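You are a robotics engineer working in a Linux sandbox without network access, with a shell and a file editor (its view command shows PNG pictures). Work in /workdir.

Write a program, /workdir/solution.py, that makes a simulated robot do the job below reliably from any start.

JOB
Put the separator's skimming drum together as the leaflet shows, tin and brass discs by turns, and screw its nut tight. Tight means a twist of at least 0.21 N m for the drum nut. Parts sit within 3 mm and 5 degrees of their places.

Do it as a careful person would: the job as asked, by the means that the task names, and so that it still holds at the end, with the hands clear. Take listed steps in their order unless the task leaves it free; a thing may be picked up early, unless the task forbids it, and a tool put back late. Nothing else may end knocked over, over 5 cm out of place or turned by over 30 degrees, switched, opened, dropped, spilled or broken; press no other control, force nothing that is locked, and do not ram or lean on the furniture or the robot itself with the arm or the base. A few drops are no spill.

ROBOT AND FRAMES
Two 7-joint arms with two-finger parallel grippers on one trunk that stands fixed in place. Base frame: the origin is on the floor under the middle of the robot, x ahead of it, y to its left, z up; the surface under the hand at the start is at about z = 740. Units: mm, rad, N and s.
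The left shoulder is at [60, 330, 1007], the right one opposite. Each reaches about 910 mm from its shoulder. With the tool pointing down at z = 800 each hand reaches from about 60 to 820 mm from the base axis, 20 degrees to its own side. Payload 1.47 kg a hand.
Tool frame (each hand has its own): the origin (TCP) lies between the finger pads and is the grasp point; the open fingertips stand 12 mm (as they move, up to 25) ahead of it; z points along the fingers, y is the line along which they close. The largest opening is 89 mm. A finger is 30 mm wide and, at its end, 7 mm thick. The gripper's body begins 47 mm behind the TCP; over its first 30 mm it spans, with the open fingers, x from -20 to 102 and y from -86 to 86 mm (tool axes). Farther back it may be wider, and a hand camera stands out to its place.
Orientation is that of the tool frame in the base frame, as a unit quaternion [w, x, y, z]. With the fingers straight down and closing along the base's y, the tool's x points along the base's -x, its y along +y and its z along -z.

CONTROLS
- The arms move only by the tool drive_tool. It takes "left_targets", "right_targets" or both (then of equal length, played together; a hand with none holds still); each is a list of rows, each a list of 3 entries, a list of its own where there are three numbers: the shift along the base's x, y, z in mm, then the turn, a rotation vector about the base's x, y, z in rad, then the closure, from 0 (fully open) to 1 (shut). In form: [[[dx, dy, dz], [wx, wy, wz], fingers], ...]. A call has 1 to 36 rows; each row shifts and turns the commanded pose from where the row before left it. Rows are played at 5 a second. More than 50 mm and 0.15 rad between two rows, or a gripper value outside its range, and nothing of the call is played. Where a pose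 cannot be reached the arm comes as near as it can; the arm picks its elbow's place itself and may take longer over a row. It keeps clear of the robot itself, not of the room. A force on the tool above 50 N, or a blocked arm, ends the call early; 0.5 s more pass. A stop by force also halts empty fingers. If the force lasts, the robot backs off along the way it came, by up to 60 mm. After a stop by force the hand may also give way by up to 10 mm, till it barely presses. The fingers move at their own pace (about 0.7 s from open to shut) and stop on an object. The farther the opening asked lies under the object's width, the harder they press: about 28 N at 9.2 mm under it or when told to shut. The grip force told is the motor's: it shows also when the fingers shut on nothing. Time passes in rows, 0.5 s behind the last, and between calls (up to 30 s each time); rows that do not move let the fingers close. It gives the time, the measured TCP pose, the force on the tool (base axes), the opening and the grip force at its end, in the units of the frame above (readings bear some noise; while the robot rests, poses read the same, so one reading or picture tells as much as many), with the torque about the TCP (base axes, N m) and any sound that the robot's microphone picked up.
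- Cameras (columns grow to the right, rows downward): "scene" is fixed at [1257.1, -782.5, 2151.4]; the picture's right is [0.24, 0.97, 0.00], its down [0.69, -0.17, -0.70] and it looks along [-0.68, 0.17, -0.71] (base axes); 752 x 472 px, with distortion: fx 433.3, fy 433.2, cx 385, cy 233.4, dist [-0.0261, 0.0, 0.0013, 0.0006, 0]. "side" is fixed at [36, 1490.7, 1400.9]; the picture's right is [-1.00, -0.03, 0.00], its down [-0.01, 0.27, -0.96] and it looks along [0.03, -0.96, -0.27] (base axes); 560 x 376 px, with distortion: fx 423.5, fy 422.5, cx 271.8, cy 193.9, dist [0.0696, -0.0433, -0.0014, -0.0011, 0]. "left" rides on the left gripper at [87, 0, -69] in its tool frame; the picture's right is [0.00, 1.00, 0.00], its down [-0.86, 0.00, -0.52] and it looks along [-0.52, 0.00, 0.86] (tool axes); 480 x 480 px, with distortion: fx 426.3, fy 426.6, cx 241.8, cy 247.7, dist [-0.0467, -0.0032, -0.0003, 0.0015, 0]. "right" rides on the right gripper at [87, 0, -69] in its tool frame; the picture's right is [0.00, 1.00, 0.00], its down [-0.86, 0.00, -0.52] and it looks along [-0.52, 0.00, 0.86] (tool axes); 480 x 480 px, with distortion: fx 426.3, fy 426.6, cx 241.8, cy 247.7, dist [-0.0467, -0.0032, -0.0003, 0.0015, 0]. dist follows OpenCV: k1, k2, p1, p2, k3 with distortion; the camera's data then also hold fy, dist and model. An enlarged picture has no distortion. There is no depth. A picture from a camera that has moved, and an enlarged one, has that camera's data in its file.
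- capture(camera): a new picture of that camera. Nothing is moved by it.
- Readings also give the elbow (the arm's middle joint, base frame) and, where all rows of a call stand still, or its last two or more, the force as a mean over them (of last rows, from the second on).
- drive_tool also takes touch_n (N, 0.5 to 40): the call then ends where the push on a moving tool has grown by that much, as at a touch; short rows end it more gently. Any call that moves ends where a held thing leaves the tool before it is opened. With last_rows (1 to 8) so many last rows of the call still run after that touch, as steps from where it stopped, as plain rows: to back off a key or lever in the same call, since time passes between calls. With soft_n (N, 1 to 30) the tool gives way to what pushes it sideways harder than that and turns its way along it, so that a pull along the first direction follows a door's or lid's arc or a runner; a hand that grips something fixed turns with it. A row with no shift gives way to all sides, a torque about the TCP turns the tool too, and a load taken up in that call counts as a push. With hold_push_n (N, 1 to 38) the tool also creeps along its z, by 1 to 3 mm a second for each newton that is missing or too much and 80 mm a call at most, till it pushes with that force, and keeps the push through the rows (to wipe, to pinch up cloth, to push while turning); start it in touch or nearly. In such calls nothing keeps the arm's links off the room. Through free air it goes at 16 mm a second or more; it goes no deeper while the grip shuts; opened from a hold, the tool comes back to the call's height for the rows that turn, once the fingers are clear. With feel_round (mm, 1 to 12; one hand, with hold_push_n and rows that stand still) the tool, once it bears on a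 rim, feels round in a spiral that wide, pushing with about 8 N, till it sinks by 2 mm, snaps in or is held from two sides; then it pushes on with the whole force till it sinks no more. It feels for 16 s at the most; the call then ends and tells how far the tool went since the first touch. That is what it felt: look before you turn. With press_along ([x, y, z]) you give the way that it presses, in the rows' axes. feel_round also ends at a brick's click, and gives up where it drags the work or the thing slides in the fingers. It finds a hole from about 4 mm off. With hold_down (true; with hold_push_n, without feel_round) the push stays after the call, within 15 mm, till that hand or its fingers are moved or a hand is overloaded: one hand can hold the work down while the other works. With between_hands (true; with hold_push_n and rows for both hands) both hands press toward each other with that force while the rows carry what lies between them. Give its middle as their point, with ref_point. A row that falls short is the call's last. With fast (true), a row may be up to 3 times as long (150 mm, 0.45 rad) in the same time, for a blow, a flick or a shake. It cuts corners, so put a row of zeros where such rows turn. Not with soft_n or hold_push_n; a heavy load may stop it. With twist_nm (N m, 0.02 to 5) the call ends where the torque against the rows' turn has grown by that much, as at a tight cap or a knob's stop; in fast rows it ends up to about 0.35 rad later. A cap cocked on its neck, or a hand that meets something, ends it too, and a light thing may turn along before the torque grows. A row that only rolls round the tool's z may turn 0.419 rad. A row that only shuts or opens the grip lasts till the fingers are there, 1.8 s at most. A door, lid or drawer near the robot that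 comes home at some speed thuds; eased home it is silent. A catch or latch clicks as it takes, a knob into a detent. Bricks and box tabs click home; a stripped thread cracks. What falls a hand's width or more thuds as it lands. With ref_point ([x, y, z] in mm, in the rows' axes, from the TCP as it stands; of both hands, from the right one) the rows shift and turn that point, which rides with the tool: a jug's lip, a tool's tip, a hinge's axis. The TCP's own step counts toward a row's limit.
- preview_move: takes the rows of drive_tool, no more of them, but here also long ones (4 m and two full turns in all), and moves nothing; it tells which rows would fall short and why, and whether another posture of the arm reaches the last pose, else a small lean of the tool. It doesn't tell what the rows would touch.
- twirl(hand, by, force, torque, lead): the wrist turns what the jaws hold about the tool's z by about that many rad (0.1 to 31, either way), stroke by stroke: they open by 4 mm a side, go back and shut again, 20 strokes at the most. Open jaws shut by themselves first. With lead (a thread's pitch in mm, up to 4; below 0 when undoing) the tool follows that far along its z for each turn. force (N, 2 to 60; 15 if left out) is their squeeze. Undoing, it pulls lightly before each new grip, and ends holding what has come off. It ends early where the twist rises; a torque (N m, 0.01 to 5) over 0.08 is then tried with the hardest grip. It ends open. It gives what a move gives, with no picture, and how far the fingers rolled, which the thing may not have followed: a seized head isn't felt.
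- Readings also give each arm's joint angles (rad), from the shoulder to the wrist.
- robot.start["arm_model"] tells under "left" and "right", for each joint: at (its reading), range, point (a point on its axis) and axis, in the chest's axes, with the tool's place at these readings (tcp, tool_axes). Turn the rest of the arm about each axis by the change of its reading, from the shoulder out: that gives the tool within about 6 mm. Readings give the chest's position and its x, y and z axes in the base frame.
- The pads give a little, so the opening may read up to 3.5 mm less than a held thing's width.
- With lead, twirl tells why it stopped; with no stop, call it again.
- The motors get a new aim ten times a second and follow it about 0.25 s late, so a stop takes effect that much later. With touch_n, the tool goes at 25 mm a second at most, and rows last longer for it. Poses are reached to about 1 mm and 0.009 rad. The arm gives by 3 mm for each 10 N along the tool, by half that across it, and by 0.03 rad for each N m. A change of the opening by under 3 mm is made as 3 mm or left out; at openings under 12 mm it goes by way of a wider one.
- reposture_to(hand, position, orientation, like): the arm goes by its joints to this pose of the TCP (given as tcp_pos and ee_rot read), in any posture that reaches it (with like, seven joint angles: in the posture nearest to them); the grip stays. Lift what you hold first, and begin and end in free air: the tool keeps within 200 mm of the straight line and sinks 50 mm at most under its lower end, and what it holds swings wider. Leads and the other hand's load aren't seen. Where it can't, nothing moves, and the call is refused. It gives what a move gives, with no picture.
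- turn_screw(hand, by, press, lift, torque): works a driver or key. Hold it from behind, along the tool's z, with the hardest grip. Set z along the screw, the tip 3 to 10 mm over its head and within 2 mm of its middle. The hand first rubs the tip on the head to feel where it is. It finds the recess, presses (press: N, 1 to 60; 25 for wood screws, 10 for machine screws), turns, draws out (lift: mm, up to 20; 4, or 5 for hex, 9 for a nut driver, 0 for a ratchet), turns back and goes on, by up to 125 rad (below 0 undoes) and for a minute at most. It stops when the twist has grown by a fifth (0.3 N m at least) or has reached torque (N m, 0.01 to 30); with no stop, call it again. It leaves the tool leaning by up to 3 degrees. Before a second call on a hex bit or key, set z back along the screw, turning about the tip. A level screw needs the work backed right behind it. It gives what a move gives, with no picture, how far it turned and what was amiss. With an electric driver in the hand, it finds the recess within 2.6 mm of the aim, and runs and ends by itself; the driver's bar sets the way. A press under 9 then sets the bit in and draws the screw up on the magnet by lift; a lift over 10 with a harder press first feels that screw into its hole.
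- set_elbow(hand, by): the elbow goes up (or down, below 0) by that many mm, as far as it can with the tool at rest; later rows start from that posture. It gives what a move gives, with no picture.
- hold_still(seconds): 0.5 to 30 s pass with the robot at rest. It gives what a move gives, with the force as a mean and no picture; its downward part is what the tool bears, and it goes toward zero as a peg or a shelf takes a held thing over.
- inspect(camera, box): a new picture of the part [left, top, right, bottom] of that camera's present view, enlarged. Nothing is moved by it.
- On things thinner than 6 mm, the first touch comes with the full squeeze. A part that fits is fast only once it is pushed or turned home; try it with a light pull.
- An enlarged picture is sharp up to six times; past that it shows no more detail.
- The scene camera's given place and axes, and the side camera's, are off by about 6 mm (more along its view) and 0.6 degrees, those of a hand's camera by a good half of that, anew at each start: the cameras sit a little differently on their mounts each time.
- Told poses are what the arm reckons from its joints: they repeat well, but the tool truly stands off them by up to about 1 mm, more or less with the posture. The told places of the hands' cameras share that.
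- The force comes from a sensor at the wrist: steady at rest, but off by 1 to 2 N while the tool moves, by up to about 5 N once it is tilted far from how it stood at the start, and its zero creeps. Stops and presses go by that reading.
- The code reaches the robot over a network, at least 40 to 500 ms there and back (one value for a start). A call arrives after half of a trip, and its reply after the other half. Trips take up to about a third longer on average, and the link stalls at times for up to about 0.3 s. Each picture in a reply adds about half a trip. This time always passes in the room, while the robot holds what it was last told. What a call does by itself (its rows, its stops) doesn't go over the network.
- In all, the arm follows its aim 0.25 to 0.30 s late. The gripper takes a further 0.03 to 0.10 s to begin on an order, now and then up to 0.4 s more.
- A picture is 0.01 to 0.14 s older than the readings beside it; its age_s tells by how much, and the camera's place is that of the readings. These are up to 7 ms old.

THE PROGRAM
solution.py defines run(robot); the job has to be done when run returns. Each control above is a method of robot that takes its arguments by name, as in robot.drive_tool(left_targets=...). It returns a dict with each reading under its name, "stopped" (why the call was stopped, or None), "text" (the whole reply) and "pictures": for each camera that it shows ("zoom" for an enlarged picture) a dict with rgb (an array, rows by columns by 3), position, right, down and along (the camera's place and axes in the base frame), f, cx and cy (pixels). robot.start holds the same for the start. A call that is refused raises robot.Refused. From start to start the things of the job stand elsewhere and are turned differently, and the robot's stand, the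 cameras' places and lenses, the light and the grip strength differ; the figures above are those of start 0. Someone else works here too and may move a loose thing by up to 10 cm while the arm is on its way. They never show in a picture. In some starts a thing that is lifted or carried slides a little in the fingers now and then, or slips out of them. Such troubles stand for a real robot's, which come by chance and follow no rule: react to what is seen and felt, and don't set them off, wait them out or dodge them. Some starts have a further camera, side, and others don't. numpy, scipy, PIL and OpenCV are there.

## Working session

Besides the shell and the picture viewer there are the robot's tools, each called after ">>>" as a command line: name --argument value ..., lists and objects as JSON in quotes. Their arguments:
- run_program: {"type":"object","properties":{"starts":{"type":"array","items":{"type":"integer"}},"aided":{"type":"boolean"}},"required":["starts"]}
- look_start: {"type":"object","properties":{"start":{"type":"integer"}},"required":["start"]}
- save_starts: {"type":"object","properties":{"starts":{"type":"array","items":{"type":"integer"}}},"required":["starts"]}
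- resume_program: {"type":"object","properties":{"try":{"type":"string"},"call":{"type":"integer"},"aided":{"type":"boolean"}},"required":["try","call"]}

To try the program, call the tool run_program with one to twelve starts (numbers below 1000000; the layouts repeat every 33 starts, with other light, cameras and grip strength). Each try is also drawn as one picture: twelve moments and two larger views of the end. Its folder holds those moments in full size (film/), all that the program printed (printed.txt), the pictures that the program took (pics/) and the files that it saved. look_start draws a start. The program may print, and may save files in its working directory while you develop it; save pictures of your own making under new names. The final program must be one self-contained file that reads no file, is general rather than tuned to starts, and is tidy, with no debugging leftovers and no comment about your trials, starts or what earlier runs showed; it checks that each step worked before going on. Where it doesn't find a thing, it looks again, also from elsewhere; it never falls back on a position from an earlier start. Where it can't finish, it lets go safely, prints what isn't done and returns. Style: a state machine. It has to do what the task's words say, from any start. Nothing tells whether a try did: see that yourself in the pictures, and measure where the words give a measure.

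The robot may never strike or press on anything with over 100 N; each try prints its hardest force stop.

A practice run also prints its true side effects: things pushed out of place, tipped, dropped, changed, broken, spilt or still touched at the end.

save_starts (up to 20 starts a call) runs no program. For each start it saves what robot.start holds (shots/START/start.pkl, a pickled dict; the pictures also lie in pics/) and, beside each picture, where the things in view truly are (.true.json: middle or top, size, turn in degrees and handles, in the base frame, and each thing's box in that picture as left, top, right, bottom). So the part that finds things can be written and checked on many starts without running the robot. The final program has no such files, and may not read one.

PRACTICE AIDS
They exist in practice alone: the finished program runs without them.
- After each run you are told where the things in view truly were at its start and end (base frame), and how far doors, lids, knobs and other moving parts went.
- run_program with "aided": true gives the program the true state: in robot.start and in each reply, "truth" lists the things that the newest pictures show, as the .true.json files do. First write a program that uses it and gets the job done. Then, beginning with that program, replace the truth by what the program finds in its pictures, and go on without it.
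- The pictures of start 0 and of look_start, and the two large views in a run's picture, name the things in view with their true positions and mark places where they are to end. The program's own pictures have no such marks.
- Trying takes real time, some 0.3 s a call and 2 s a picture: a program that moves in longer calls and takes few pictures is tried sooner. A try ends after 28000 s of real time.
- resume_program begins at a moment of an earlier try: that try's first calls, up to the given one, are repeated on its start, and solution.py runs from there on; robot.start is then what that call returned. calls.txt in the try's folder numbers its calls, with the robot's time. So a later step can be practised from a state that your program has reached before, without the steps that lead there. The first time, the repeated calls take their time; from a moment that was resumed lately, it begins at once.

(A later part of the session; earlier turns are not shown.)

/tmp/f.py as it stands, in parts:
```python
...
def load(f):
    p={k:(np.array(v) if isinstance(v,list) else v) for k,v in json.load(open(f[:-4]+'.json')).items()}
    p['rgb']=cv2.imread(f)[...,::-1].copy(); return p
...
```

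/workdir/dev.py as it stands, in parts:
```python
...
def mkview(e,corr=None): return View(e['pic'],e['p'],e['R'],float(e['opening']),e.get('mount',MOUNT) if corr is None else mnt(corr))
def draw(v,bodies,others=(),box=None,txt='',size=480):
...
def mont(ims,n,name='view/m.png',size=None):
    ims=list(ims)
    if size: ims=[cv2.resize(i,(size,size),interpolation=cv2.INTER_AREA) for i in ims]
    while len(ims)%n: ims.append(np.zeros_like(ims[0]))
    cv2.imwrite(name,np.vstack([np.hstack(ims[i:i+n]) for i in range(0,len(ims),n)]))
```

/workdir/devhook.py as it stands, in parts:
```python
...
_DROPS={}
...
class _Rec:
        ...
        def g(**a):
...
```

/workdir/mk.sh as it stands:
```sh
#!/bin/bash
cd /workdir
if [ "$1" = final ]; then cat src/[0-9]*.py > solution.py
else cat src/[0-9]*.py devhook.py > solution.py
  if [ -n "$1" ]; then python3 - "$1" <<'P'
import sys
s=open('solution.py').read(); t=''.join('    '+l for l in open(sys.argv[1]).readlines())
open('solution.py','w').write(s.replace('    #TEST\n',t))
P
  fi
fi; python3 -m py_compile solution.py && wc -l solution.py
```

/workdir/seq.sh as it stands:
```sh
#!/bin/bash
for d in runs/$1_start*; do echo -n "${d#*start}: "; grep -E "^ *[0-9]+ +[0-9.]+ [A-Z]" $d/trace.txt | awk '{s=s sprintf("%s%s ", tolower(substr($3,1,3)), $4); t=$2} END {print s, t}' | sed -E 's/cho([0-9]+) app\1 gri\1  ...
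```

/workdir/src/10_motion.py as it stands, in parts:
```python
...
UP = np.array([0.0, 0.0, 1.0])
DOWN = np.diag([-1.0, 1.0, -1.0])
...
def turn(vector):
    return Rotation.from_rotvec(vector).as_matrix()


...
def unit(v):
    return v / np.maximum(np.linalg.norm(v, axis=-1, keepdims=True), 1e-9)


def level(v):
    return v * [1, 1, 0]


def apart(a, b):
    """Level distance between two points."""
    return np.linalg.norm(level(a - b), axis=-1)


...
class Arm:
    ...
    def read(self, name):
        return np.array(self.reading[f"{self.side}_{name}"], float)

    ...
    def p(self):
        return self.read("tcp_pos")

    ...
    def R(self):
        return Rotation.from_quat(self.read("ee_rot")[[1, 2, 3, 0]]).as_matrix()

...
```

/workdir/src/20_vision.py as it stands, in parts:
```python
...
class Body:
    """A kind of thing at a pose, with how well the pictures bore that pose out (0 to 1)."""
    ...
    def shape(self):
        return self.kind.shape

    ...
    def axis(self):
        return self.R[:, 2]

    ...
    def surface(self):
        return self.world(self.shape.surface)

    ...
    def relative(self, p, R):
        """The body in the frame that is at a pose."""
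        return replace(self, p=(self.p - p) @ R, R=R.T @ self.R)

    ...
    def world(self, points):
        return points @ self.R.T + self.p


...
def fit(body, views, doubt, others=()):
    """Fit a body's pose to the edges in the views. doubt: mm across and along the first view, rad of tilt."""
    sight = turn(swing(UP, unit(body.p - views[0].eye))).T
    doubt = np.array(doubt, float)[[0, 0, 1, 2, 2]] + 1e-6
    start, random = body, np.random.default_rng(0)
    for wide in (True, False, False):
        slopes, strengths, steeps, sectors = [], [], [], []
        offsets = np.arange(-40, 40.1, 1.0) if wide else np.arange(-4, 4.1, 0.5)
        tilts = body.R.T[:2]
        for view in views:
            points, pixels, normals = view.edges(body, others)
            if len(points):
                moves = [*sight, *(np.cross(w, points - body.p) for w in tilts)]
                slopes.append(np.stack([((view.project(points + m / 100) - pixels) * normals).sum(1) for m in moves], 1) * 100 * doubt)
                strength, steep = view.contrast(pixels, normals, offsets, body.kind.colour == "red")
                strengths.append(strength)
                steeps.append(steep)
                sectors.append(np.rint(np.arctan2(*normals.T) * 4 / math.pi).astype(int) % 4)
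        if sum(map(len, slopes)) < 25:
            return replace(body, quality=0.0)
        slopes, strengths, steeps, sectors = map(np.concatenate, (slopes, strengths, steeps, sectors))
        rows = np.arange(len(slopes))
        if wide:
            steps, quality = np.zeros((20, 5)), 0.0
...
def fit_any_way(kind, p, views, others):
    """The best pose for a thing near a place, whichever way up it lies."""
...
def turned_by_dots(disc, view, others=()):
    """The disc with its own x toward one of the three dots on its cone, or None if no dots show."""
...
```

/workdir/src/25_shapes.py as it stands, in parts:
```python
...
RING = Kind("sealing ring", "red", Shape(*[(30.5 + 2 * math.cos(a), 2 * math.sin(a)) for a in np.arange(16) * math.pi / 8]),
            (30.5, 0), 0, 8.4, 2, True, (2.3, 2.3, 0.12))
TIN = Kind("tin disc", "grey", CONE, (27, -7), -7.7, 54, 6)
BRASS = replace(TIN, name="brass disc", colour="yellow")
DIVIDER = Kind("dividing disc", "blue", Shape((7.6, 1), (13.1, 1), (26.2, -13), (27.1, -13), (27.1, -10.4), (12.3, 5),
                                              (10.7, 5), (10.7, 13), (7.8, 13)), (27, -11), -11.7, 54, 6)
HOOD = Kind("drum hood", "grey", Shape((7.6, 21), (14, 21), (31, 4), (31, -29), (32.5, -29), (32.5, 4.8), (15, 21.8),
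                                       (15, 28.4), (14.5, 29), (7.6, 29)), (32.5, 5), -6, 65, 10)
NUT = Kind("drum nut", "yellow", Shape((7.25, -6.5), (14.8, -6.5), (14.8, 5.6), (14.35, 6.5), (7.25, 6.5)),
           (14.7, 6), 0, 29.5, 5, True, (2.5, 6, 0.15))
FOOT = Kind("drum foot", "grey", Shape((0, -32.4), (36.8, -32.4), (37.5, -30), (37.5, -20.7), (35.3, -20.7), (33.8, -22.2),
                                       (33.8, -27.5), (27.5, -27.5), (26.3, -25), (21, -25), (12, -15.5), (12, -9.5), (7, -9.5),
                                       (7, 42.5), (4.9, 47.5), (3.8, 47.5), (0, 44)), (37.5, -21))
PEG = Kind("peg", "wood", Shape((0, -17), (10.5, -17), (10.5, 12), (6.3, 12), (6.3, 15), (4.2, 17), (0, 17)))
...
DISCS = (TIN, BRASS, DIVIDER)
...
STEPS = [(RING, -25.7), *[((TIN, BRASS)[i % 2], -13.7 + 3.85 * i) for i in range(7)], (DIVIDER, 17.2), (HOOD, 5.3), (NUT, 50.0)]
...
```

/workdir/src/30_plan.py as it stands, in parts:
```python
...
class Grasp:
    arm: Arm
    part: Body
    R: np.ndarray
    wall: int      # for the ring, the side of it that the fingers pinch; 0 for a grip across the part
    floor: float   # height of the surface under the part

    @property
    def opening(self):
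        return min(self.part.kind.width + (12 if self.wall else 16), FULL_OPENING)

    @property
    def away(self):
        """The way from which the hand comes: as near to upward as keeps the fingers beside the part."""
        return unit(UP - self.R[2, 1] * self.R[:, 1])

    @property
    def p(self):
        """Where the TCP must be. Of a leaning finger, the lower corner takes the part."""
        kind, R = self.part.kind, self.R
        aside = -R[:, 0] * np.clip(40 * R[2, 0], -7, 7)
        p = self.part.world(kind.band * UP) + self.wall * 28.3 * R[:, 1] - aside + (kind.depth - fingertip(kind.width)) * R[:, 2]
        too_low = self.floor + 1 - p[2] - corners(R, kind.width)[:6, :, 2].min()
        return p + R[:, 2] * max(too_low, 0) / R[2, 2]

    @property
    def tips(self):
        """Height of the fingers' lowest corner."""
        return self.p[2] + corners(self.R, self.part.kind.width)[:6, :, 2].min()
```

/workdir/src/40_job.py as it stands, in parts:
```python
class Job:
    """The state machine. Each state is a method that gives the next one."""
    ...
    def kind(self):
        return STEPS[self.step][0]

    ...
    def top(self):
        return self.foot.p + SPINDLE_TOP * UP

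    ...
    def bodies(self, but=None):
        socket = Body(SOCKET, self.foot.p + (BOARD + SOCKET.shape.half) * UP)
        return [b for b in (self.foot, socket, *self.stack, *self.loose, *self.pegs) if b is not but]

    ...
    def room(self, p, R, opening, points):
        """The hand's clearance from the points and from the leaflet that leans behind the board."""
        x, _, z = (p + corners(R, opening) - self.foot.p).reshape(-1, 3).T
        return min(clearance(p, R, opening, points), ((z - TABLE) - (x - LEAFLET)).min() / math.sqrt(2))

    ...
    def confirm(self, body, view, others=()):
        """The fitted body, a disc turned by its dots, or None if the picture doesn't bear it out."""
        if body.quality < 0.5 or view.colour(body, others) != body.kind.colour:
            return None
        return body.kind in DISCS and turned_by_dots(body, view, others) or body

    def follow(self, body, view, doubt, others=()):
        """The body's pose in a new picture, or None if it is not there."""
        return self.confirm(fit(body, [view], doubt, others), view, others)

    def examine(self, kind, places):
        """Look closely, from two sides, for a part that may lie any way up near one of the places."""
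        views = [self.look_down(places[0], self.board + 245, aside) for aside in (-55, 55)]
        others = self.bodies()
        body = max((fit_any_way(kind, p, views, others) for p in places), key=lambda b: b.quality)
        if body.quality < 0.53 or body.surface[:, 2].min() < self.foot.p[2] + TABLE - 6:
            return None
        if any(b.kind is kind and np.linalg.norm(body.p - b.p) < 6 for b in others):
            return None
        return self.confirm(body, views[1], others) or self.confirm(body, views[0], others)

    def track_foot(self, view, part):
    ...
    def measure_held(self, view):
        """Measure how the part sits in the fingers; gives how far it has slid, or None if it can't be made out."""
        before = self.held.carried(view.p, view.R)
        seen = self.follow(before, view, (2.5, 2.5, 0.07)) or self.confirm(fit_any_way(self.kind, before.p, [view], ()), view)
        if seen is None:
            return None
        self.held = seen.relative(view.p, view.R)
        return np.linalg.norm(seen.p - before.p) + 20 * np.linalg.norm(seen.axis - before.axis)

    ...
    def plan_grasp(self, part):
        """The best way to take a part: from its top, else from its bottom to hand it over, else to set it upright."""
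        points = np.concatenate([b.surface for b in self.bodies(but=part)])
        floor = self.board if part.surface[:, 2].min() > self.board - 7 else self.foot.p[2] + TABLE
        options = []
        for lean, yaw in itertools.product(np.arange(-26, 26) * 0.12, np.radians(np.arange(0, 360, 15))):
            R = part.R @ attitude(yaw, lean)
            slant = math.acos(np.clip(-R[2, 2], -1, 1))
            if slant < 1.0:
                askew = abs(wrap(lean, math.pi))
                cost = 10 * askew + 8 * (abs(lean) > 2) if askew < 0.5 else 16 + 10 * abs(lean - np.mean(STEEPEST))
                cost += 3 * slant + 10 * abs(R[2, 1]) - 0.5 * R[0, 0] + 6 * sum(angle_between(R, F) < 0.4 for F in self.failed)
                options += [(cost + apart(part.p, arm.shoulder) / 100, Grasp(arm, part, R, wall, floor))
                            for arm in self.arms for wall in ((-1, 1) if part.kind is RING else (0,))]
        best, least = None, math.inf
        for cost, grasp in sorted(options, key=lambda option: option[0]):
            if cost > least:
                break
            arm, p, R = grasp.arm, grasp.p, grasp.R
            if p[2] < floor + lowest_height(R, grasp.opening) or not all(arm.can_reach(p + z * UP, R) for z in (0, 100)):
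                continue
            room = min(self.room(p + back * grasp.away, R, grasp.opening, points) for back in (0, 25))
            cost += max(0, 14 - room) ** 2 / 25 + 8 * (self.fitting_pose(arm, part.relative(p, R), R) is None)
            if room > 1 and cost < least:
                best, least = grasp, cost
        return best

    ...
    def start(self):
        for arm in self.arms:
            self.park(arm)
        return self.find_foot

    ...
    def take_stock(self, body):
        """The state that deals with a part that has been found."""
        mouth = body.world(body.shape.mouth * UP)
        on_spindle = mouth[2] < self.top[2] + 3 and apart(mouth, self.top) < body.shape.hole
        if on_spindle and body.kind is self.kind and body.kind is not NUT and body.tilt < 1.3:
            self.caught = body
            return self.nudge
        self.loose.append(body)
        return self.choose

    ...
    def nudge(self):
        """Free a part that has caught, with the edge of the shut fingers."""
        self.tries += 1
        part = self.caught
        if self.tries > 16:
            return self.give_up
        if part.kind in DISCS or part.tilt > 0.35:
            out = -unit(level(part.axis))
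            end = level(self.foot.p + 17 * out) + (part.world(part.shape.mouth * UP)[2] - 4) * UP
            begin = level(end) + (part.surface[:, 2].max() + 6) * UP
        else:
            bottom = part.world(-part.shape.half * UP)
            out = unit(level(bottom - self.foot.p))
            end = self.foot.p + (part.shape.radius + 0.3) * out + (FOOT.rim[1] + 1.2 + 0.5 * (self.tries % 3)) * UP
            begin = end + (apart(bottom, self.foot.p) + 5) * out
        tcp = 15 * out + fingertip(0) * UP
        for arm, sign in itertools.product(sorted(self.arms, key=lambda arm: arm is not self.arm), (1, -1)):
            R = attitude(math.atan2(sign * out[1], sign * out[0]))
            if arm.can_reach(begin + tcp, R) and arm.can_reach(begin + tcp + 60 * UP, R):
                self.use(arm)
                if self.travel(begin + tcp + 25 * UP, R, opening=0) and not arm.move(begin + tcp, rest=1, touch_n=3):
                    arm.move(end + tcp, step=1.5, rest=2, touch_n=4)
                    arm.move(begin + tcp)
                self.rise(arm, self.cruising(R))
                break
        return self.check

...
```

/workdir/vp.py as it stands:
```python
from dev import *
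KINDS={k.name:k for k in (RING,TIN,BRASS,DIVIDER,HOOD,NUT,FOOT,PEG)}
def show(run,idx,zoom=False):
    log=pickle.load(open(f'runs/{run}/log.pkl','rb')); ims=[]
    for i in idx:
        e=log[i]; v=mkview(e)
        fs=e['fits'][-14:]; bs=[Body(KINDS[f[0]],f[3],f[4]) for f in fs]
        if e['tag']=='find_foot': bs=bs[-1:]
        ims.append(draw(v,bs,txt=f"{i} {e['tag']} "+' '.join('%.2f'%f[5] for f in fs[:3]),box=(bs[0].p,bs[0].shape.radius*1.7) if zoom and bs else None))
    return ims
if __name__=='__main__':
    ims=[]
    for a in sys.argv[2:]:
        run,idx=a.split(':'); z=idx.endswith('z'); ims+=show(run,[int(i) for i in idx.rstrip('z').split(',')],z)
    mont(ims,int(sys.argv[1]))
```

```bash
cd /workdir && python3 - <<'E'
from dev import *
import vp
ims=[]
for d in sorted(glob.glob('runs/02[6-9]_start*')+glob.glob('runs/03*')):
    log=pickle.load(open(d+'/log.pkl','rb')); o=[]
    for n in (12,13,14):
        e=log[n]; f=e['fits'][0]; t=[t for t in e['truth'] if t['name']==f[0]][0]
        o.append(f"{f[3]-f[1]} q{f[5]:.2f}")
    print(d[5:],o[1],o[2],'w',log[13]['opening'],'yaw',t['yaw'],t['centre'])
ims=vp.show('031_start22',[13,14])+vp.show('029_start23',[13])
mont(ims,3)
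E
```

```text
026_start0 [-0.21 -0.76  0.29] q0.84 [0.13 0.03 0.18] q0.85 w 8.4 yaw -91.0 [601.0, 11.0, 856.0]
027_start0 [ 0.01 -0.51  0.27] q0.84 [0.51 0.1  0.45] q0.84 w 8.4 yaw -85.0 [601.0, 10.0, 855.0]
027_start2 [ 0.64 -0.6   0.23] q0.82 [0.14 0.04 0.19] q0.82 w 8.4 yaw -88.0 [600.0, 11.0, 855.0]
027_start5 [ 0.59 -0.59  0.31] q0.89 [0.14 0.06 0.22] q0.91 w 8.4 yaw -89.0 [601.0, 59.0, 855.0]
028_start13 [-0.84 -0.82 -0.35] q0.83 [0.23 0.1  0.31] q0.84 w 8.3 yaw -90.0 [601.0, 61.0, 858.0]
028_start14 [ 0.09 -0.66 -0.15] q0.82 [0.09 0.02 0.12] q0.85 w 8.5 yaw -90.0 [600.0, -39.0, 854.0]
028_start15 [-1.52 -0.54  0.8 ] q0.85 [0.07 0.02 0.11] q0.85 w 8.4 yaw -93.0 [601.0, 10.0, 856.0]
028_start16 [-1.14 -0.16  0.23] q0.87 [0.16 0.08 0.22] q0.89 w 8.4 yaw -92.0 [601.0, 10.0, 855.0]
028_start17 [-0.56  0.36 -0.02] q0.80 [0.25 0.1  0.38] q0.82 w 8.4 yaw -90.0 [601.0, 60.0, 857.0]
028_start18 [-1.23 -0.62  0.63] q0.84 [0.13 0.06 0.2 ] q0.85 w 8.2 yaw -93.0 [601.0, 10.0, 857.0]
028_start19 [-0.14 -0.36  0.11] q0.85 [0.15 0.06 0.21] q0.85 w 8.3 yaw -90.0 [600.0, 10.0, 853.0]
028_start20 [-0.78 -0.15  0.01] q0.83 [0.13 0.05 0.2 ] q0.85 w 8.4 yaw -92.0 [601.0, 60.0, 856.0]
028_start21 [0.17 0.05 0.63] q0.83 [-0.01 -0.03 -0.01] q0.86 w 8.5 yaw -89.0 [601.0, 60.0, 856.0]
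028_start22 [-1.15  0.15  1.49] q0.78 [ 0.21 -0.01  0.21] q0.89 w 8.4 yaw -94.0 [600.0, 9.0, 855.0]
028_start23 [-2.96 -0.87 -0.69] q0.78 [0.2  0.04 0.24] q0.78 w 8.4 yaw -94.0 [603.0, 11.0, 859.0]
028_start24 [-0.33 -0.57  0.04] q0.82 [0.17 0.05 0.23] q0.84 w 8.3 yaw -90.0 [601.0, 60.0, 856.0]
029_start14 [ 0.   -0.03 -0.25] q0.83 [0.15 0.05 0.22] q0.85 w 8.5 yaw -90.0 [600.0, -39.0, 856.0]
029_start23 [-2.36 -0.5  -0.76] q0.79 [0.21 0.06 0.28] q0.80 w 8.4 yaw -93.0 [602.0, 11.0, 857.0]
029_start25 [-1.42 -0.5  -0.58] q0.84 [0.33 0.16 0.48] q0.84 w 8.5 yaw -92.0 [602.0, 61.0, 857.0]
030_start26 [-2.64 -1.1  -0.11] q0.79 [0.14 0.02 0.16] q0.84 w 8.4 yaw -94.0 [602.0, 11.0, 856.0]
030_start27 [ 0.35 -0.34  0.2 ] q0.84 [0.06 0.04 0.1 ] q0.85 w 8.3 yaw -89.0 [600.0, 10.0, 855.0]
031_start22 [-2.67 -0.98  0.07] q0.76 [ 0.08 -0.03  0.1 ] q0.81 w 8.0 yaw -98.0 [602.0, 11.0, 856.0]
```

View /workdir/view/m.png

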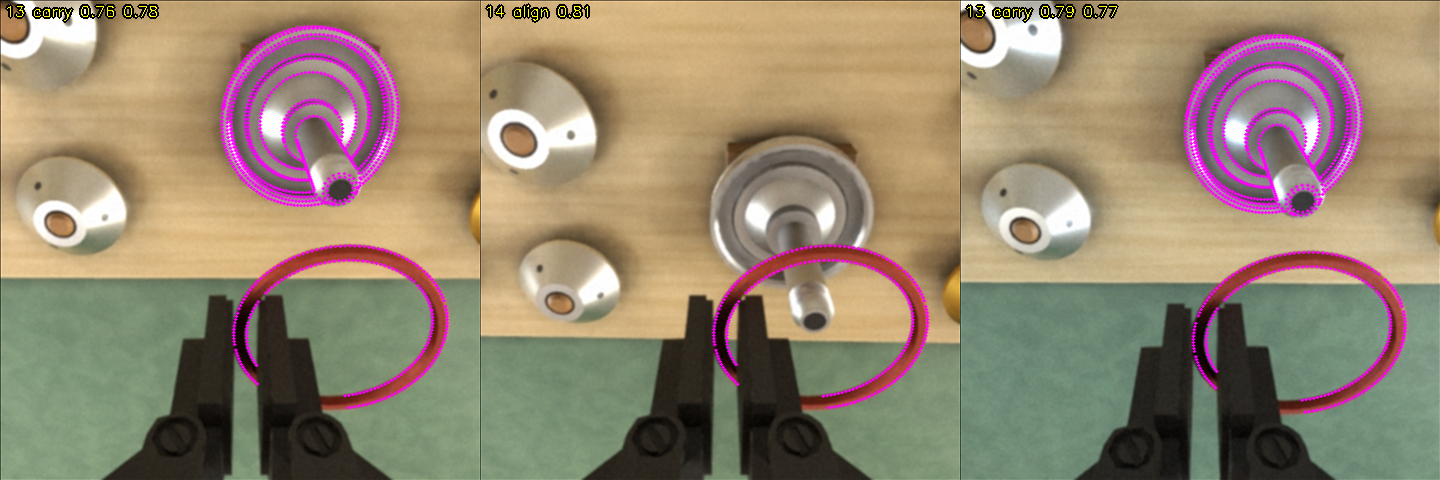

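```bash
cd /workdir && python3 - <<'E'
from dev import *
out={}
for d in sorted(glob.glob('runs/02[6-9]_start*')+glob.glob('runs/03*')):
    log=pickle.load(open(d+'/log.pkl','rb')); e=log[13]; v=mkview(e); f=e['fits'][0]; ft=e['fits'][-1]
    T={t['name']:np.array(t['centre']) for t in e['truth']}
    b0=Body(RING,f[1],f[2])
    cands={'prior':b0}
    for dd in ((2.5,2.5,.07),(2.5,.1,.07),(2.5,.02,.07),(2.5,.02,.002)): cands[dd]=fit(b0,[v],dd)
    for k,b in cands.items(): out.setdefault(k,[]).append([*((b.p-ft[3])-(T['sealing ring']-T['drum foot'])),b.quality])
for k,r in out.items():
    r=np.array(r); print(k,'mean',r.mean(0),'sd',r.std(0),'min',r.min(0),'max',r.max(0))
E
```

```text
prior mean [-0.16  0.13 -0.46  0.  ] sd [0.68 0.47 0.39 0.  ] min [-1.7  -0.8  -1.15  0.  ] max [1.17 0.81 0.38 0.  ]
(2.5, 2.5, 0.07) mean [-0.99 -0.33 -0.35  0.8 ] sd [0.73 0.51 0.55 0.03] min [-2.3  -1.22 -1.47  0.75] max [0.03 0.45 1.05 0.88]
(2.5, 0.1, 0.07) mean [-0.68 -0.12  0.09  0.78] sd [0.38 0.48 0.45 0.06] min [-1.36 -0.92 -0.75  0.62] max [-0.03  0.64  1.07  0.88]
(2.5, 0.02, 0.07) mean [-0.67 -0.12  0.09  0.78] sd [0.39 0.48 0.45 0.06] min [-1.39 -0.92 -0.77  0.62] max [-0.02  0.64  1.07  0.88]
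(2.5, 0.02, 0.002) mean [-0.69 -0.14  0.11  0.76] sd [0.39 0.49 0.44 0.08] min [-1.43 -0.95 -0.74  0.54] max [-0.02  0.57  1.08  0.86]
```

```bash
cd /workdir && python3 - <<'E'
s=open('src/40_job.py').read()
a='''        seen = self.follow(before, view, (2.5, 2.5, 0.07)) or self.confirm(fit_any_way(self.kind, before.p, [view], ()), view)
'''
b='''        doubt = (2.5, 0.1 if self.kind is RING else 2.5, 0.07)   # a pinched ring is out of round: its size tells no distance
        seen = self.follow(before, view, doubt) or self.confirm(fit_any_way(self.kind, before.p, [view], ()), view)
'''
assert a in s
open('src/40_job.py','w').write(s.replace(a,b))
E
cat > t_drop2.txt <<'E'
_r=_random.Random(round(float(robot.start['left_tcp_pos'][0])*10))
_DROPS.update({k:_r.choice([('carry',1,_r.uniform(.1,.9)),('carry',1,_r.uniform(.1,.9)),('lift',2,_r.uniform(.3,1)),('align',1,_r.uniform(.1,.9))]) for k in (0,_r.choice([1,2,3]),_r.choice([5,6,7]),8,9,10)})
E
./mk.sh t_drop2.txt
```

```text
1214 solution.py
```

>>> run_program --starts '[28,29,30,31]' --aided true

```text
start 28: the program ran to its end; ended at 783 s after 350 calls; force stops 0; side effects: none; picture: runs/032_start28/film.png
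truly, at the start (base frame, mm): sealing ring middle [730.0, 130.0, 762.0], turned -90.0 degrees; tin disc middle [555.0, 125.0, 775.0], turned -90.0 degrees; brass disc middle [555.0, -105.0, 775.0], turned -90.0 degrees; tin disc middle [555.0, 215.0, 775.0], turned -90.0 degrees; brass disc middle [555.0, -195.0, 775.0], turned -90.0 degrees; tin disc middle [640.0, 125.0, 775.0], turned -90.0 degrees; brass disc middle [640.0, -105.0, 775.0], turned -90.0 degrees; tin disc middle [640.0, 215.0, 775.0], turned -90.0 degrees; dividing disc middle [640.0, -195.0, 779.0], turned -90.0 degrees; drum hood middle [766.0, -172.0, 781.0], turned -78.0 degrees; drum nut middle [753.0, -31.0, 758.0], turned -64.0 degrees; drum foot middle [600.0, 10.0, 800.0], turned -90.0 degrees; drying board middle [640.0, 10.0, 763.0], turned -90.0 degrees
truly, at the end (base frame, mm): sealing ring middle [600.0, 10.0, 774.0], turned -73.0 degrees; tin disc middle [555.0, 125.0, 775.0], turned -90.0 degrees; brass disc middle [555.0, -105.0, 775.0], turned -90.0 degrees; tin disc middle [555.0, 215.0, 775.0], turned -90.0 degrees; brass disc middle [555.0, -195.0, 775.0], turned -90.0 degrees; tin disc middle [633.0, 51.0, 767.0], turned -10.0 degrees; brass disc middle [640.0, -105.0, 775.0], turned -90.0 degrees; tin disc middle [640.0, 215.0, 775.0], turned -90.0 degrees; dividing disc middle [640.0, -195.0, 779.0], turned -90.0 degrees; drum hood middle [766.0, -172.0, 781.0], turned -78.0 degrees; drum nut middle [753.0, -31.0, 758.0], turned -64.0 degrees; drum foot middle [600.0, 10.0, 800.0], turned -90.0 degrees
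truly, parts that move: brown mailer left inner wall turns from 90 (shut) to 0 (open) degrees: 0 at the start, 0 to 0 on the way, 0 at the end; brown mailer left front ear turns from 90 (shut) to 0 (open) degrees: -0 at the start, -0 to -0 on the way, -0 at the end
Not done: tin disc, brass disc, tin disc, brass disc, tin disc, brass disc, tin disc, dividing disc, drum hood, drum nut and tightening the nut
give_up 1 772.2
step 1

start 29: the program ran to its end; ended at 594 s after 277 calls; force stops 0; side effects: none; picture: runs/032_start29/film.png
truly, at the start (base frame, mm): sealing ring middle [730.0, 130.0, 762.0], turned -90.0 degrees; tin disc middle [555.0, 125.0, 775.0], turned -90.0 degrees; brass disc middle [555.0, -105.0, 775.0], turned -90.0 degrees; tin disc middle [555.0, 215.0, 775.0], turned -90.0 degrees; brass disc middle [555.0, -195.0, 775.0], turned -90.0 degrees; tin disc middle [640.0, 125.0, 775.0], turned -90.0 degrees; brass disc middle [640.0, -105.0, 775.0], turned -90.0 degrees; tin disc middle [640.0, 215.0, 775.0], turned -90.0 degrees; dividing disc middle [640.0, -195.0, 779.0], turned -90.0 degrees; drum hood middle [766.0, -193.0, 781.0], turned -81.0 degrees; drum nut middle [773.0, 41.0, 758.0], turned 40.0 degrees
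truly, at the end (base frame, mm): sealing ring middle [585.0, 16.0, 784.0], turned -87.0 degrees; tin disc middle [555.0, 125.0, 775.0], turned -90.0 degrees; brass disc middle [555.0, -105.0, 775.0], turned -90.0 degrees; tin disc middle [555.0, 215.0, 775.0], turned -90.0 degrees; brass disc middle [555.0, -195.0, 775.0], turned -90.0 degrees; tin disc middle [640.0, 125.0, 775.0], turned -90.0 degrees; brass disc middle [640.0, -105.0, 775.0], turned -90.0 degrees; tin disc middle [640.0, 215.0, 775.0], turned -90.0 degrees; dividing disc middle [640.0, -195.0, 779.0], turned -90.0 degrees; drum hood middle [766.0, -193.0, 781.0], turned -80.0 degrees; drum nut middle [773.0, 41.0, 758.0], turned 40.0 degrees; drum foot middle [600.0, 10.0, 800.0], turned -90.0 degrees
Not done: sealing ring, tin disc, brass disc, tin disc, brass disc, tin disc, brass disc, tin disc, dividing disc, drum hood, drum nut and tightening the nut
give_up 0 584.5
step 0

start 30: the program ran to its end; ended at 666 s after 285 calls; force stops 0; side effects: none; picture: runs/032_start30/film.png
truly, at the start (base frame, mm): sealing ring middle [730.0, 130.0, 762.0], turned -90.0 degrees; tin disc middle [555.0, 125.0, 775.0], turned -90.0 degrees; brass disc middle [555.0, -105.0, 775.0], turned -90.0 degrees; tin disc middle [555.0, 215.0, 775.0], turned -90.0 degrees; brass disc middle [555.0, -195.0, 775.0], turned -90.0 degrees; tin disc middle [640.0, 125.0, 775.0], turned -90.0 degrees; brass disc middle [640.0, -105.0, 775.0], turned -90.0 degrees; tin disc middle [640.0, 215.0, 775.0], turned -90.0 degrees; dividing disc middle [640.0, -195.0, 779.0], turned -90.0 degrees; drum hood middle [764.0, -139.0, 781.0], turned -169.0 degrees; drum nut middle [754.0,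 -35.0, 758.0], turned 74.0 degrees; drum foot middle [600.0, 10.0, 800.0], turned -90.0 degrees; drying board middle [640.0, 10.0, 763.0], turned -90.0 degrees
truly, at the end (base frame, mm): sealing ring middle [578.0, 10.0, 809.0], turned -85.0 degrees; tin disc middle [555.0, 125.0, 775.0], turned -90.0 degrees; brass disc middle [555.0, -105.0, 775.0], turned -90.0 degrees; tin disc middle [555.0, 215.0, 775.0], turned -90.0 degrees; brass disc middle [555.0, -195.0, 775.0], turned -90.0 degrees; tin disc middle [640.0, 125.0, 775.0], turned -90.0 degrees; brass disc middle [640.0, -105.0, 775.0], turned -90.0 degrees; tin disc middle [640.0, 215.0, 775.0], turned -90.0 degrees; dividing disc middle [640.0, -195.0, 779.0], turned -90.0 degrees; drum hood middle [764.0, -139.0, 781.0], turned -169.0 degrees; drum nut middle [754.0, -35.0, 758.0], turned 74.0 degrees; drum foot middle [600.0, 10.0, 800.0], turned -90.0 degrees
truly, parts that move: brown mailer left inner wall turns from 90 (shut) to 0 (open) degrees: 0 at the start, 0 to 0 on the way, 0 at the end
Not done: sealing ring, tin disc, brass disc, tin disc, brass disc, tin disc, brass disc, tin disc, dividing disc, drum hood, drum nut and tightening the nut
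give_up 0 657.4
step 0

start 31: the program ran to its end; ended at 528 s after 230 calls; force stops 0; side effects: none; picture: runs/032_start31/film.png
truly, at the start (base frame, mm): sealing ring middle [730.0, 230.0, 762.0], turned -90.0 degrees; tin disc middle [555.0, 225.0, 775.0], turned -90.0 degrees; brass disc middle [555.0, -5.0, 775.0], turned -90.0 degrees; tin disc middle [555.0, 315.0, 775.0], turned -90.0 degrees; brass disc middle [555.0, -95.0, 775.0], turned -90.0 degrees; tin disc middle [640.0, 225.0, 775.0], turned -90.0 degrees; brass disc middle [640.0, -5.0, 775.0], turned -90.0 degrees; tin disc middle [640.0, 315.0, 775.0], turned -90.0 degrees; dividing disc middle [640.0, -95.0, 779.0], turned -90.0 degrees; drum hood middle [750.0, -73.0, 781.0], turned 104.0 degrees; drum nut middle [752.0, 84.0, 758.0], turned 43.0 degrees; drum foot middle [600.0, 110.0, 800.0], turned -90.0 degrees; drying board middle [640.0, 110.0, 763.0], turned -90.0 degrees
truly, at the end (base frame, mm): sealing ring middle [583.0, 118.0, 804.0], turned -104.0 degrees; tin disc middle [555.0, 225.0, 775.0], turned -90.0 degrees; brass disc middle [555.0, -5.0, 775.0], turned -90.0 degrees; tin disc middle [555.0, 315.0, 775.0], turned -90.0 degrees; brass disc middle [555.0, -95.0, 775.0], turned -90.0 degrees; tin disc middle [640.0, 225.0, 775.0], turned -90.0 degrees; brass disc middle [640.0, -5.0, 775.0], turned -90.0 degrees; tin disc middle [640.0, 315.0, 775.0], turned -90.0 degrees; dividing disc middle [640.0, -95.0, 779.0], turned -90.0 degrees; drum hood middle [750.0, -73.0, 781.0], turned 104.0 degrees; drum nut middle [752.0, 84.0, 758.0], turned 42.0 degrees; drum foot middle [600.0, 110.0, 800.0], turned -90.0 degrees; drying board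 middle [640.0, 110.0, 763.0], turned -90.0 degrees
truly, parts that move: brown mailer back wall turns from 90 (shut) to 0 (open) degrees: 0 at the start, 0 to 0 on the way, 0 at the end; brown mailer front wall turns from 90 (shut) to 0 (open) degrees: 0 at the start, 0 to 0 on the way, 0 at the end
Not done: sealing ring, tin disc, brass disc, tin disc, brass disc, tin disc, brass disc, tin disc, dividing disc, drum hood, drum nut and tightening the nut
give_up 0 519.3
step 0
```

```bash
cd /workdir && ./seq.sh 032 | cut -c1-330; python3 - <<'E'
from dev import *
import vp
ims=[]
for s,k in ((28,1),(29,0),(30,0),(31,0)):
    log=pickle.load(open(f'runs/032_start{s}/log.pkl','rb'))
    name=STEPS[k][0].name
    idx=[n for n,e in enumerate(log) if e['step']==k and e['tag'] in('check','search','approach') and n>13]
    ts=[]
    for n in idx:
        t=[t for t in log[n]['truth'] if t['name']==name and t['tilt']>2]
        if t: ts.append((n,log[n]['tag'][0],t[0]['centre'],t[0]['tilt']))
    print(s,ts[0],ts[len(ts)//2],ts[-1])
    for n,_,c,_ in (ts[0],ts[3],ts[-2]):
        e=log[n]; fs=[f for f in e['fits'] if f[0]==name]; f=max(fs,key=lambda f:f[5]) if fs else None
        ims.append(draw(mkview(e),[Body(vp.KINDS[name],f[3],f[4])] if f else [],txt=f"{s} {n} {e['tag']} {f[5] if f else 0:.2f}",box=(np.array(c),60),size=380))
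mont([ims[i*3+j] for j in range(3) for i in range(4)],4)
E
```

```text
28: cho app gri lif car los cho sea 0+ nud che cho app gri lif car ali los che nud che nud che nud che nud che nud che nud che nud che nud che nud che nud che nud che nud che nud che nud che nud che nud giv fin  772.2
29: cho app gri lif car los cho sea nud che nud che nud che nud che nud che nud che nud che nud che nud che nud che nud che nud che nud che nud che nud giv fin  584.5
30: cho app gri lif car ali los che nud che nud che nud che nud che nud che nud che nud che nud che nud che nud che nud che nud che nud che nud che nud che nud giv fin  657.4
31: cho app gri lif car los cho sea nud che cho app cho app gri cho app cho sea nud che nud che nud che nud che nud che nud che nud che nud che nud che nud giv fin  519.3
28 (27, 'c', [633.0, 51.0, 767.0], 133) (67, 'c', [633.0, 51.0, 767.0], 133) (106, 'c', [633.0, 51.0, 767.0], 133)
29 (14, 's', [585.0, 16.0, 784.0], 18) (50, 'c', [584.0, 16.0, 784.0], 18) (85, 'c', [585.0, 16.0, 784.0], 18)
30 (14, 'c', [578.0, 10.0, 809.0], 66) (54, 'c', [578.0, 10.0, 809.0], 66) (93, 'c', [578.0, 10.0, 809.0], 66)
31 (14, 's', [583.0, 117.0, 807.0], 74) (44, 'c', [583.0, 118.0, 804.0], 71) (73, 'c', [583.0, 118.0, 804.0], 71)
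```

View /workdir/view/m.png

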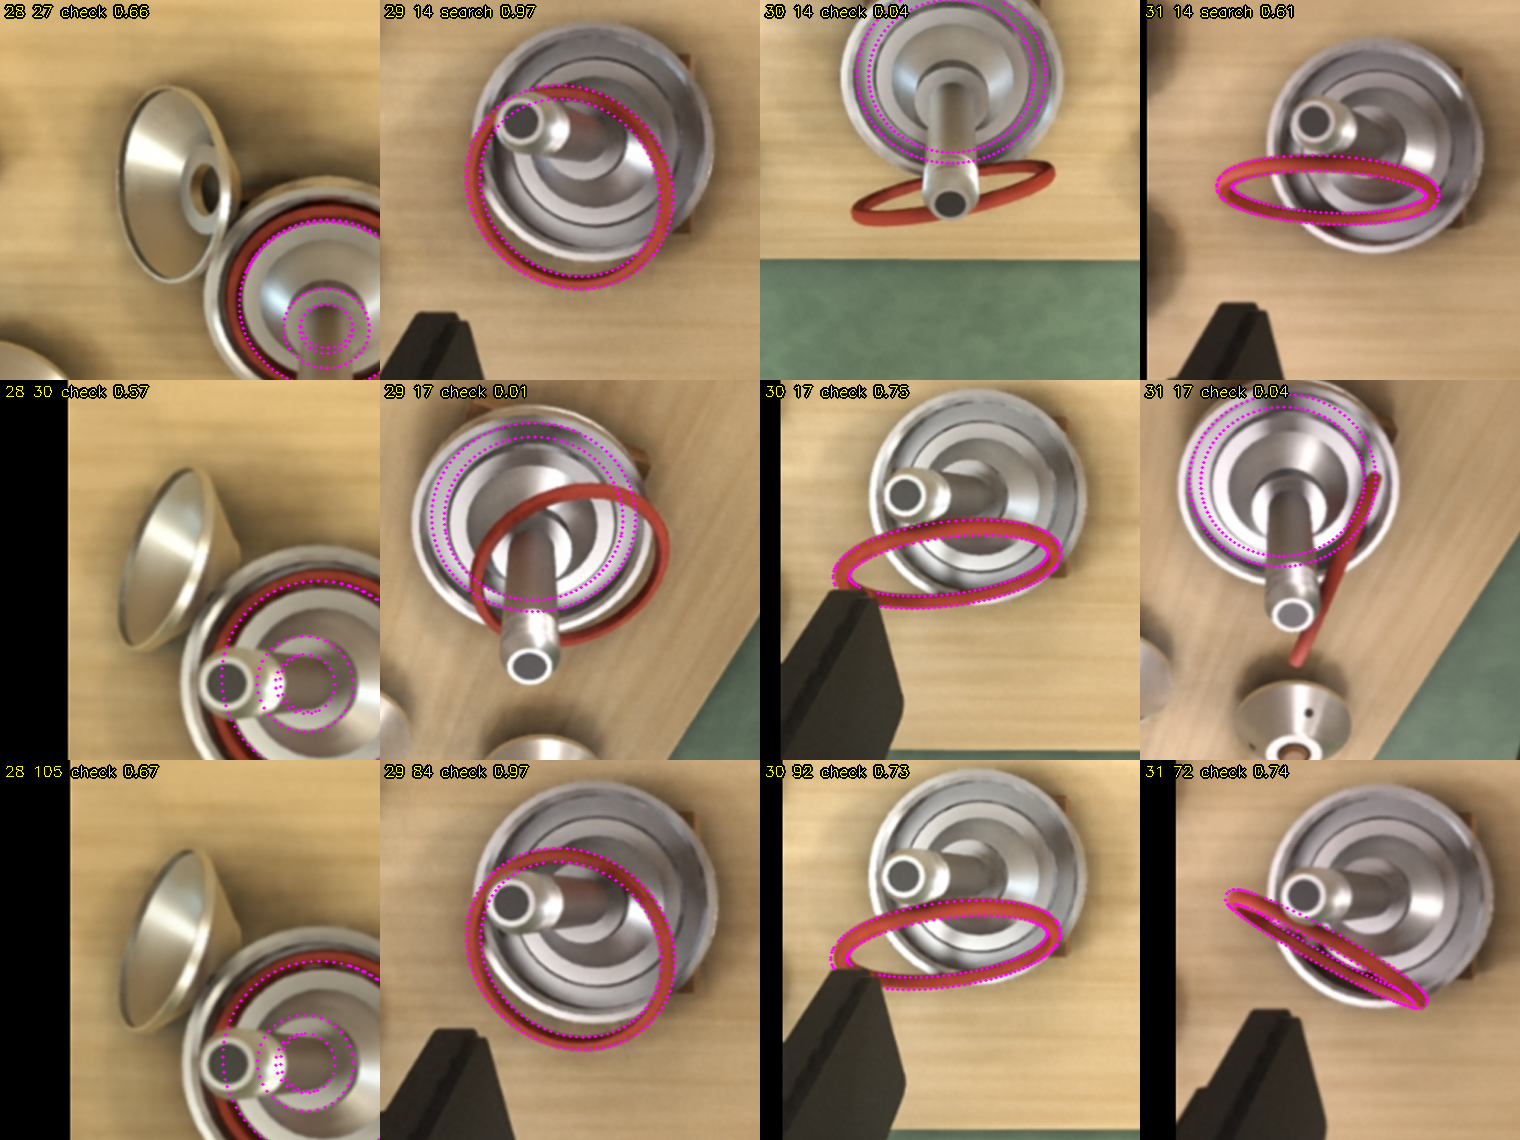

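```bash
cd /workdir && cat > plan2.py <<'E'
from dev import *
class Rb:
    start=pickle.load(open('shots/0/start.pkl','rb'))
j=Job(Rb); j.foot=Body(FOOT,np.array([600,10,800.]))
P=[(555,125),(555,215),(640,125),(640,215),(555,-105),(555,-195),(640,-105),(640,-195)]
j.pegs=[Body(PEG,np.array([*p,769.])) for p in P]; j.rails=[np.array([730,130,762.])]; j.dots=math.radians(30)
A=lambda *a:np.array(a,float)
def setup(step):
    j.step=step; j.loose=[Body(k,np.array([*p,775.]),turn(j.dots*UP)) for k,p in zip([TIN]*4+[BRASS]*3+[DIVIDER],P) if step<8]+[Body(HOOD,np.array([740,-130,781.]))]*(step<10)+[Body(NUT,np.array([760,20,758.5]))]*(step<10)
def show(step,b):
    setup(step); j.loose=[x for x in j.loose if np.linalg.norm(x.p-b.p)>20 and (x.kind is not b.kind or b.kind in DISCS)]+[b]; t=time.time(); g=j.plan_grasp(b)
    if not g: print(b.kind.name,b.p,'NONE',round(time.time()-t,1)); return
    pts=np.concatenate([x.surface for x in j.bodies(but=b)])
    print(b.kind.name[:9],b.p,g.arm.side,g.p.round(1),'z',g.R[:,2],'x',g.R[:,0],g.wall,'rel',b.relative(g.p,g.R).axis,'room %.1f'%j.room(g.p,g.R,g.opening,pts),round(time.time()-t,1))
if __name__=='__main__':
    for s,k,n,dy in ((28,1,30,0),(29,0,84,0),(30,0,92,0),(31,0,72,-100)):
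        log=pickle.load(open(f'runs/032_start{s}/log.pkl','rb')); kind=STEPS[k][0]
        t=[t for t in log[n]['truth'] if t['name']==kind.name and t['tilt']>2][0]
        b=fit_any_way(kind,A(*t['centre']),[mkview(log[n]),mkview(log[n+1])],[Body(FOOT,A(600,10-dy,800))]); print(b.p,b.axis,b.quality); b.p[1]+=dy
        show(k,b)
    for d in (45,48,52,56):
        for a in (0,90,180):
            show(10,Body(NUT,A(600+d*math.cos(a/57.3),10+d*math.sin(a/57.3),758.5)))
    for d in (58,62,68):
        show(3,Body(TIN,A(600+d,10,761))); show(3,Body(TIN,A(600+d,10,761),DOWN))
    show(0,Body(RING,A(665,10,754))); show(0,Body(RING,A(600,75,754)))
E
python3 plan2.py
```

```text
[633.27  51.03 767.64] [-0.23 -0.69 -0.69] 0.7122888574758918
tin disc [633.27  51.03 767.64] left [636.7  62.5 789.1] z [-0.23 -0.67 -0.7 ] x [-0.29 -0.64  0.71] 0 rel [0.02 0.   1.  ] room 8.7 0.1
[584.15  16.35 783.63] [-0.29  0.11  0.95] 0.9598968105065666
sealing r [584.15  16.35 783.63] left [585.1  46.9 804.5] z [ 0.29 -0.11 -0.95] x [ 0.96 -0.    0.3 ] -1 rel [ 0. -0. -1.] room 2.0 1.0
[578.31   9.   810.61] [-0.89 -0.21  0.4 ] 0.7297139438144623
sealing r [578.31   9.   810.61] left [557.4  33.8 828.4] z [ 0.78  0.17 -0.6 ] x [0.57 0.2  0.8 ] -1 rel [-0.24 -0.   -0.97] room 11.2 0.0
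[582.48 118.05 804.91] [-0.84  0.44  0.32] 0.7512308077436581
sealing r [582.48  18.05 804.91] right [555.2  -2.  819.9] z [ 0.71 -0.31 -0.63] x [ 0.48 -0.44  0.76] 1 rel [-0.35  0.   -0.94] room 9.1 0.0
drum nut [645.   10.  758.5] NONE 4.0
drum nut [600.01  55.   758.5 ] left [600.   69.2 780.6] z [-0.   -0.74 -0.67] x [-0.   -0.67  0.74] 0 rel [ 0.74  0.   -0.67] room 2.3 5.1
drum nut [555.    10.01 758.5 ] left [537.3  10.  779.4] z [ 0.82 -0.   -0.57] x [ 0.57 -0.    0.82] 0 rel [ 0.82  0.   -0.57] room 5.1 5.4
drum nut [648.   10.  758.5] NONE 4.4
drum nut [600.01  58.   758.5 ] left [600.   72.2 780.6] z [-0.   -0.74 -0.67] x [-0.   -0.67  0.74] 0 rel [ 0.74  0.   -0.67] room 4.6 5.1
drum nut [552.    10.01 758.5 ] left [537.8  10.  780.6] z [ 0.74 -0.   -0.67] x [ 0.67 -0.    0.74] 0 rel [ 0.74  0.   -0.67] room 4.8 5.6
drum nut [652.   10.  758.5] left [652.   10.  778.2] z [ 0.  0. -1.] x [ 1. -0.  0.] 0 rel [ 0.  0. -1.] room 1.9 2.5
drum nut [600.01  62.   758.5 ] left [600.   62.  778.2] z [ 0.  0. -1.] x [0. 1. 0.] 0 rel [ 0.  0. -1.] room 1.9 3.0
drum nut [548.    10.01 758.5 ] left [548.   10.  778.2] z [ 0.  0. -1.] x [-1.  0.  0.] 0 rel [ 0.  0. -1.] room 1.8 3.4
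drum nut [656.   10.  758.5] left [656.   10.  778.2] z [ 0.  0. -1.] x [ 1. -0.  0.] 0 rel [ 0.  0. -1.] room 4.9 1.3
drum nut [600.01  66.   758.5 ] left [600.   66.  778.2] z [ 0.  0. -1.] x [0. 1. 0.] 0 rel [ 0.  0. -1.] room 4.9 1.7
drum nut [544.    10.01 758.5 ] left [544.   10.  778.2] z [ 0.  0. -1.] x [-1.  0.  0.] 0 rel [ 0.  0. -1.] room 4.9 2.2
tin disc [658.  10. 761.] left [656.   10.  776.5] z [-0.12  0.   -0.99] x [ 0.99 -0.   -0.12] 0 rel [-0.12  0.   -0.99] room 10.6 0.4
tin disc [658.  10. 761.] left [657.5  10.  784.6] z [-0.02 -0.   -1.  ] x [ 1.    0.   -0.02] 0 rel [0.02 0.   1.  ] room 12.9 1.1
tin disc [662.  10. 761.] left [662.   10.  774.9] z [ 0.  0. -1.] x [ 1. -0.  0.] 0 rel [ 0.  0. -1.] room 8.2 0.3
tin disc [662.  10. 761.] left [661.5  10.  784.6] z [-0.02 -0.   -1.  ] x [ 1.    0.   -0.02] 0 rel [0.02 0.   1.  ] room 15.9 1.1
tin disc [668.  10. 761.] left [668.   10.  774.9] z [ 0.  0. -1.] x [ 1. -0.  0.] 0 rel [ 0.  0. -1.] room 12.8 0.0
tin disc [668.  10. 761.] left [667.5  10.  784.6] z [-0.02 -0.   -1.  ] x [ 1.    0.   -0.02] 0 rel [0.02 0.   1.  ] room 20.0 1.0
sealing r [665.  10. 754.] left [679.2  34.5 777.8] z [ 0.  0. -1.] x [ 0.87 -0.5   0.  ] -1 rel [ 0.  0. -1.] room 14.1 0.1
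sealing r [600.  75. 754.] left [628.3  75.  777.8] z [ 0.  0. -1.] x [0. 1. 0.] 1 rel [ 0.  0. -1.] room 7.9 0.5
```

```bash
cd /workdir && python3 - <<'E'
s=open('src/40_job.py').read()
def rep(a,b,n=1):
    global s
    assert s.count(a)>=1,a
    s=s.replace(a,b)
rep('''        return self.confirm(body, views[1], others) or self.confirm(body, views[0], others)
''','''        for view in views:
            if self.confirm(body, view, others):
                seen = turned_by_dots(body, view, others) if kind in DISCS and body.tilt < 0.7 else body
                if seen:
                    return seen
        return None
''')
old=s[s.index('        mouth = body.world(body.shape.mouth * UP)'):s.index('            self.caught = body')]
rep(old,'''        mouth = body.world(body.shape.mouth * UP)
        crossing = self.top + UP * ((mouth - self.top) @ body.axis) / max(body.axis[2], 0.01)
        on_spindle = crossing[2] < self.top[2] and np.linalg.norm(crossing - mouth) < body.shape.hole
        if on_spindle and body.kind is self.kind and body.kind is not NUT:
''')
old=s[s.index('        if part.kind in DISCS or part.tilt > 0.35:'):s.index('        tcp = 15 * out')]
rep(old,'''        if part.kind in DISCS:
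            out = -unit(level(part.axis))
            end = level(self.foot.p + 17 * out) + (part.world(part.shape.mouth * UP)[2] - 4) * UP
            begin = level(end) + (part.surface[:, 2].max() + 6) * UP
        else:
            bottom = part.world(-part.shape.half * UP)
            out = unit(level(bottom - self.foot.p))
            edge = bottom + part.shape.radius * unit(out - (out @ part.axis) * part.axis) - self.foot.p
            if edge @ out > FOOT.shape.radius + 3:
                end = self.foot.p + (FOOT.shape.radius + 1) * out + (edge[2] - 1) * UP
            else:
                end = self.foot.p + (part.shape.radius + 0.3) * out + max(edge[2] - 2, FOOT.rim[1] + 1.2 + 0.5 * (self.tries % 3)) * UP
            begin = end + (edge @ out + 5 - apart(end, self.foot.p)) * out
''')
rep('''        """Free a part that has caught, with the edge of the shut fingers."""''','''        """With the edge of the shut fingers, press a cocked disc level, or push the ring or the hood to the middle."""''')
old=s[s.index('                options += [(cost + apart(part.p'):s.index('        best, least = None, math.inf\n        for cost, grasp')]
rep(old,'''                walls = (-1, 1) if part.kind is RING else (0,)
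                shifts = (0, -8, 8) if lean == 0 and part.kind is not RING else (0,)
                options += [(cost + abs(shift) / 2 + apart(part.p, arm.shoulder) / 100, Grasp(arm, part, R, wall, shift, floor))
                            for arm, wall, shift in itertools.product(self.arms, walls, shifts) if askew < 0.5 or not wall]
''')
open('src/40_job.py','w').write(s)
s=open('src/30_plan.py').read()
rep('''    floor: float   #''','''    shift: float   # how far the fingers stand off the part's middle, along their width, to keep clear of a neighbour
    floor: float   #''')
rep('''        aside = -R[:, 0] * np.clip(40 * R[2, 0], -7, 7)
''','''        aside = R[:, 0] * np.clip(self.shift + 40 * R[2, 0], -8, 8)
''')
rep("self.wall * 28.3 * R[:, 1] - aside +","self.wall * 28.3 * R[:, 1] + aside +")
open('src/30_plan.py','w').write(s)
E
python3 plan2.py | sed -n 9,20p | cut -c1-150; ./mk.sh t_drop2.txt
```

```text
drum nut [645.   10.  758.5] left [653.   10.  778.2] z [ 0.  0. -1.] x [ 1. -0.  0.] 0 rel [ 0.  0. -1.] room 2.4 4.2
drum nut [600.01  55.   758.5 ] left [600.   63.  778.2] z [ 0.  0. -1.] x [0. 1. 0.] 0 rel [ 0.  0. -1.] room 2.4 4.7
drum nut [555.    10.01 758.5 ] left [547.   10.  778.2] z [ 0.  0. -1.] x [-1.  0.  0.] 0 rel [ 0.  0. -1.] room 2.4 5.0
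drum nut [648.   10.  758.5] left [656.   10.  778.2] z [ 0.  0. -1.] x [ 1. -0.  0.] 0 rel [ 0.  0. -1.] room 4.9 4.2
drum nut [600.01  58.   758.5 ] left [600.   66.  778.2] z [ 0.  0. -1.] x [0. 1. 0.] 0 rel [ 0.  0. -1.] room 4.9 4.9
drum nut [552.    10.01 758.5 ] left [544.   10.  778.2] z [ 0.  0. -1.] x [-1.  0.  0.] 0 rel [ 0.  0. -1.] room 4.9 5.2
drum nut [652.   10.  758.5] left [660.   10.  778.2] z [ 0.  0. -1.] x [ 1. -0.  0.] 0 rel [ 0.  0. -1.] room 8.8 3.2
drum nut [600.01  62.   758.5 ] left [600.   70.  778.2] z [ 0.  0. -1.] x [0. 1. 0.] 0 rel [ 0.  0. -1.] room 8.8 3.9
drum nut [548.    10.01 758.5 ] left [540.   10.  778.2] z [ 0.  0. -1.] x [-1.  0.  0.] 0 rel [ 0.  0. -1.] room 8.8 4.3
drum nut [656.   10.  758.5] left [656.   10.  778.2] z [ 0.  0. -1.] x [ 1. -0.  0.] 0 rel [ 0.  0. -1.] room 4.9 1.4
drum nut [600.01  66.   758.5 ] left [600.   66.  778.2] z [ 0.  0. -1.] x [0. 1. 0.] 0 rel [ 0.  0. -1.] room 4.9 1.9
drum nut [544.    10.01 758.5 ] left [544.   10.  778.2] z [ 0.  0. -1.] x [-1.  0.  0.] 0 rel [ 0.  0. -1.] room 4.9 2.8
1227 solution.py
```

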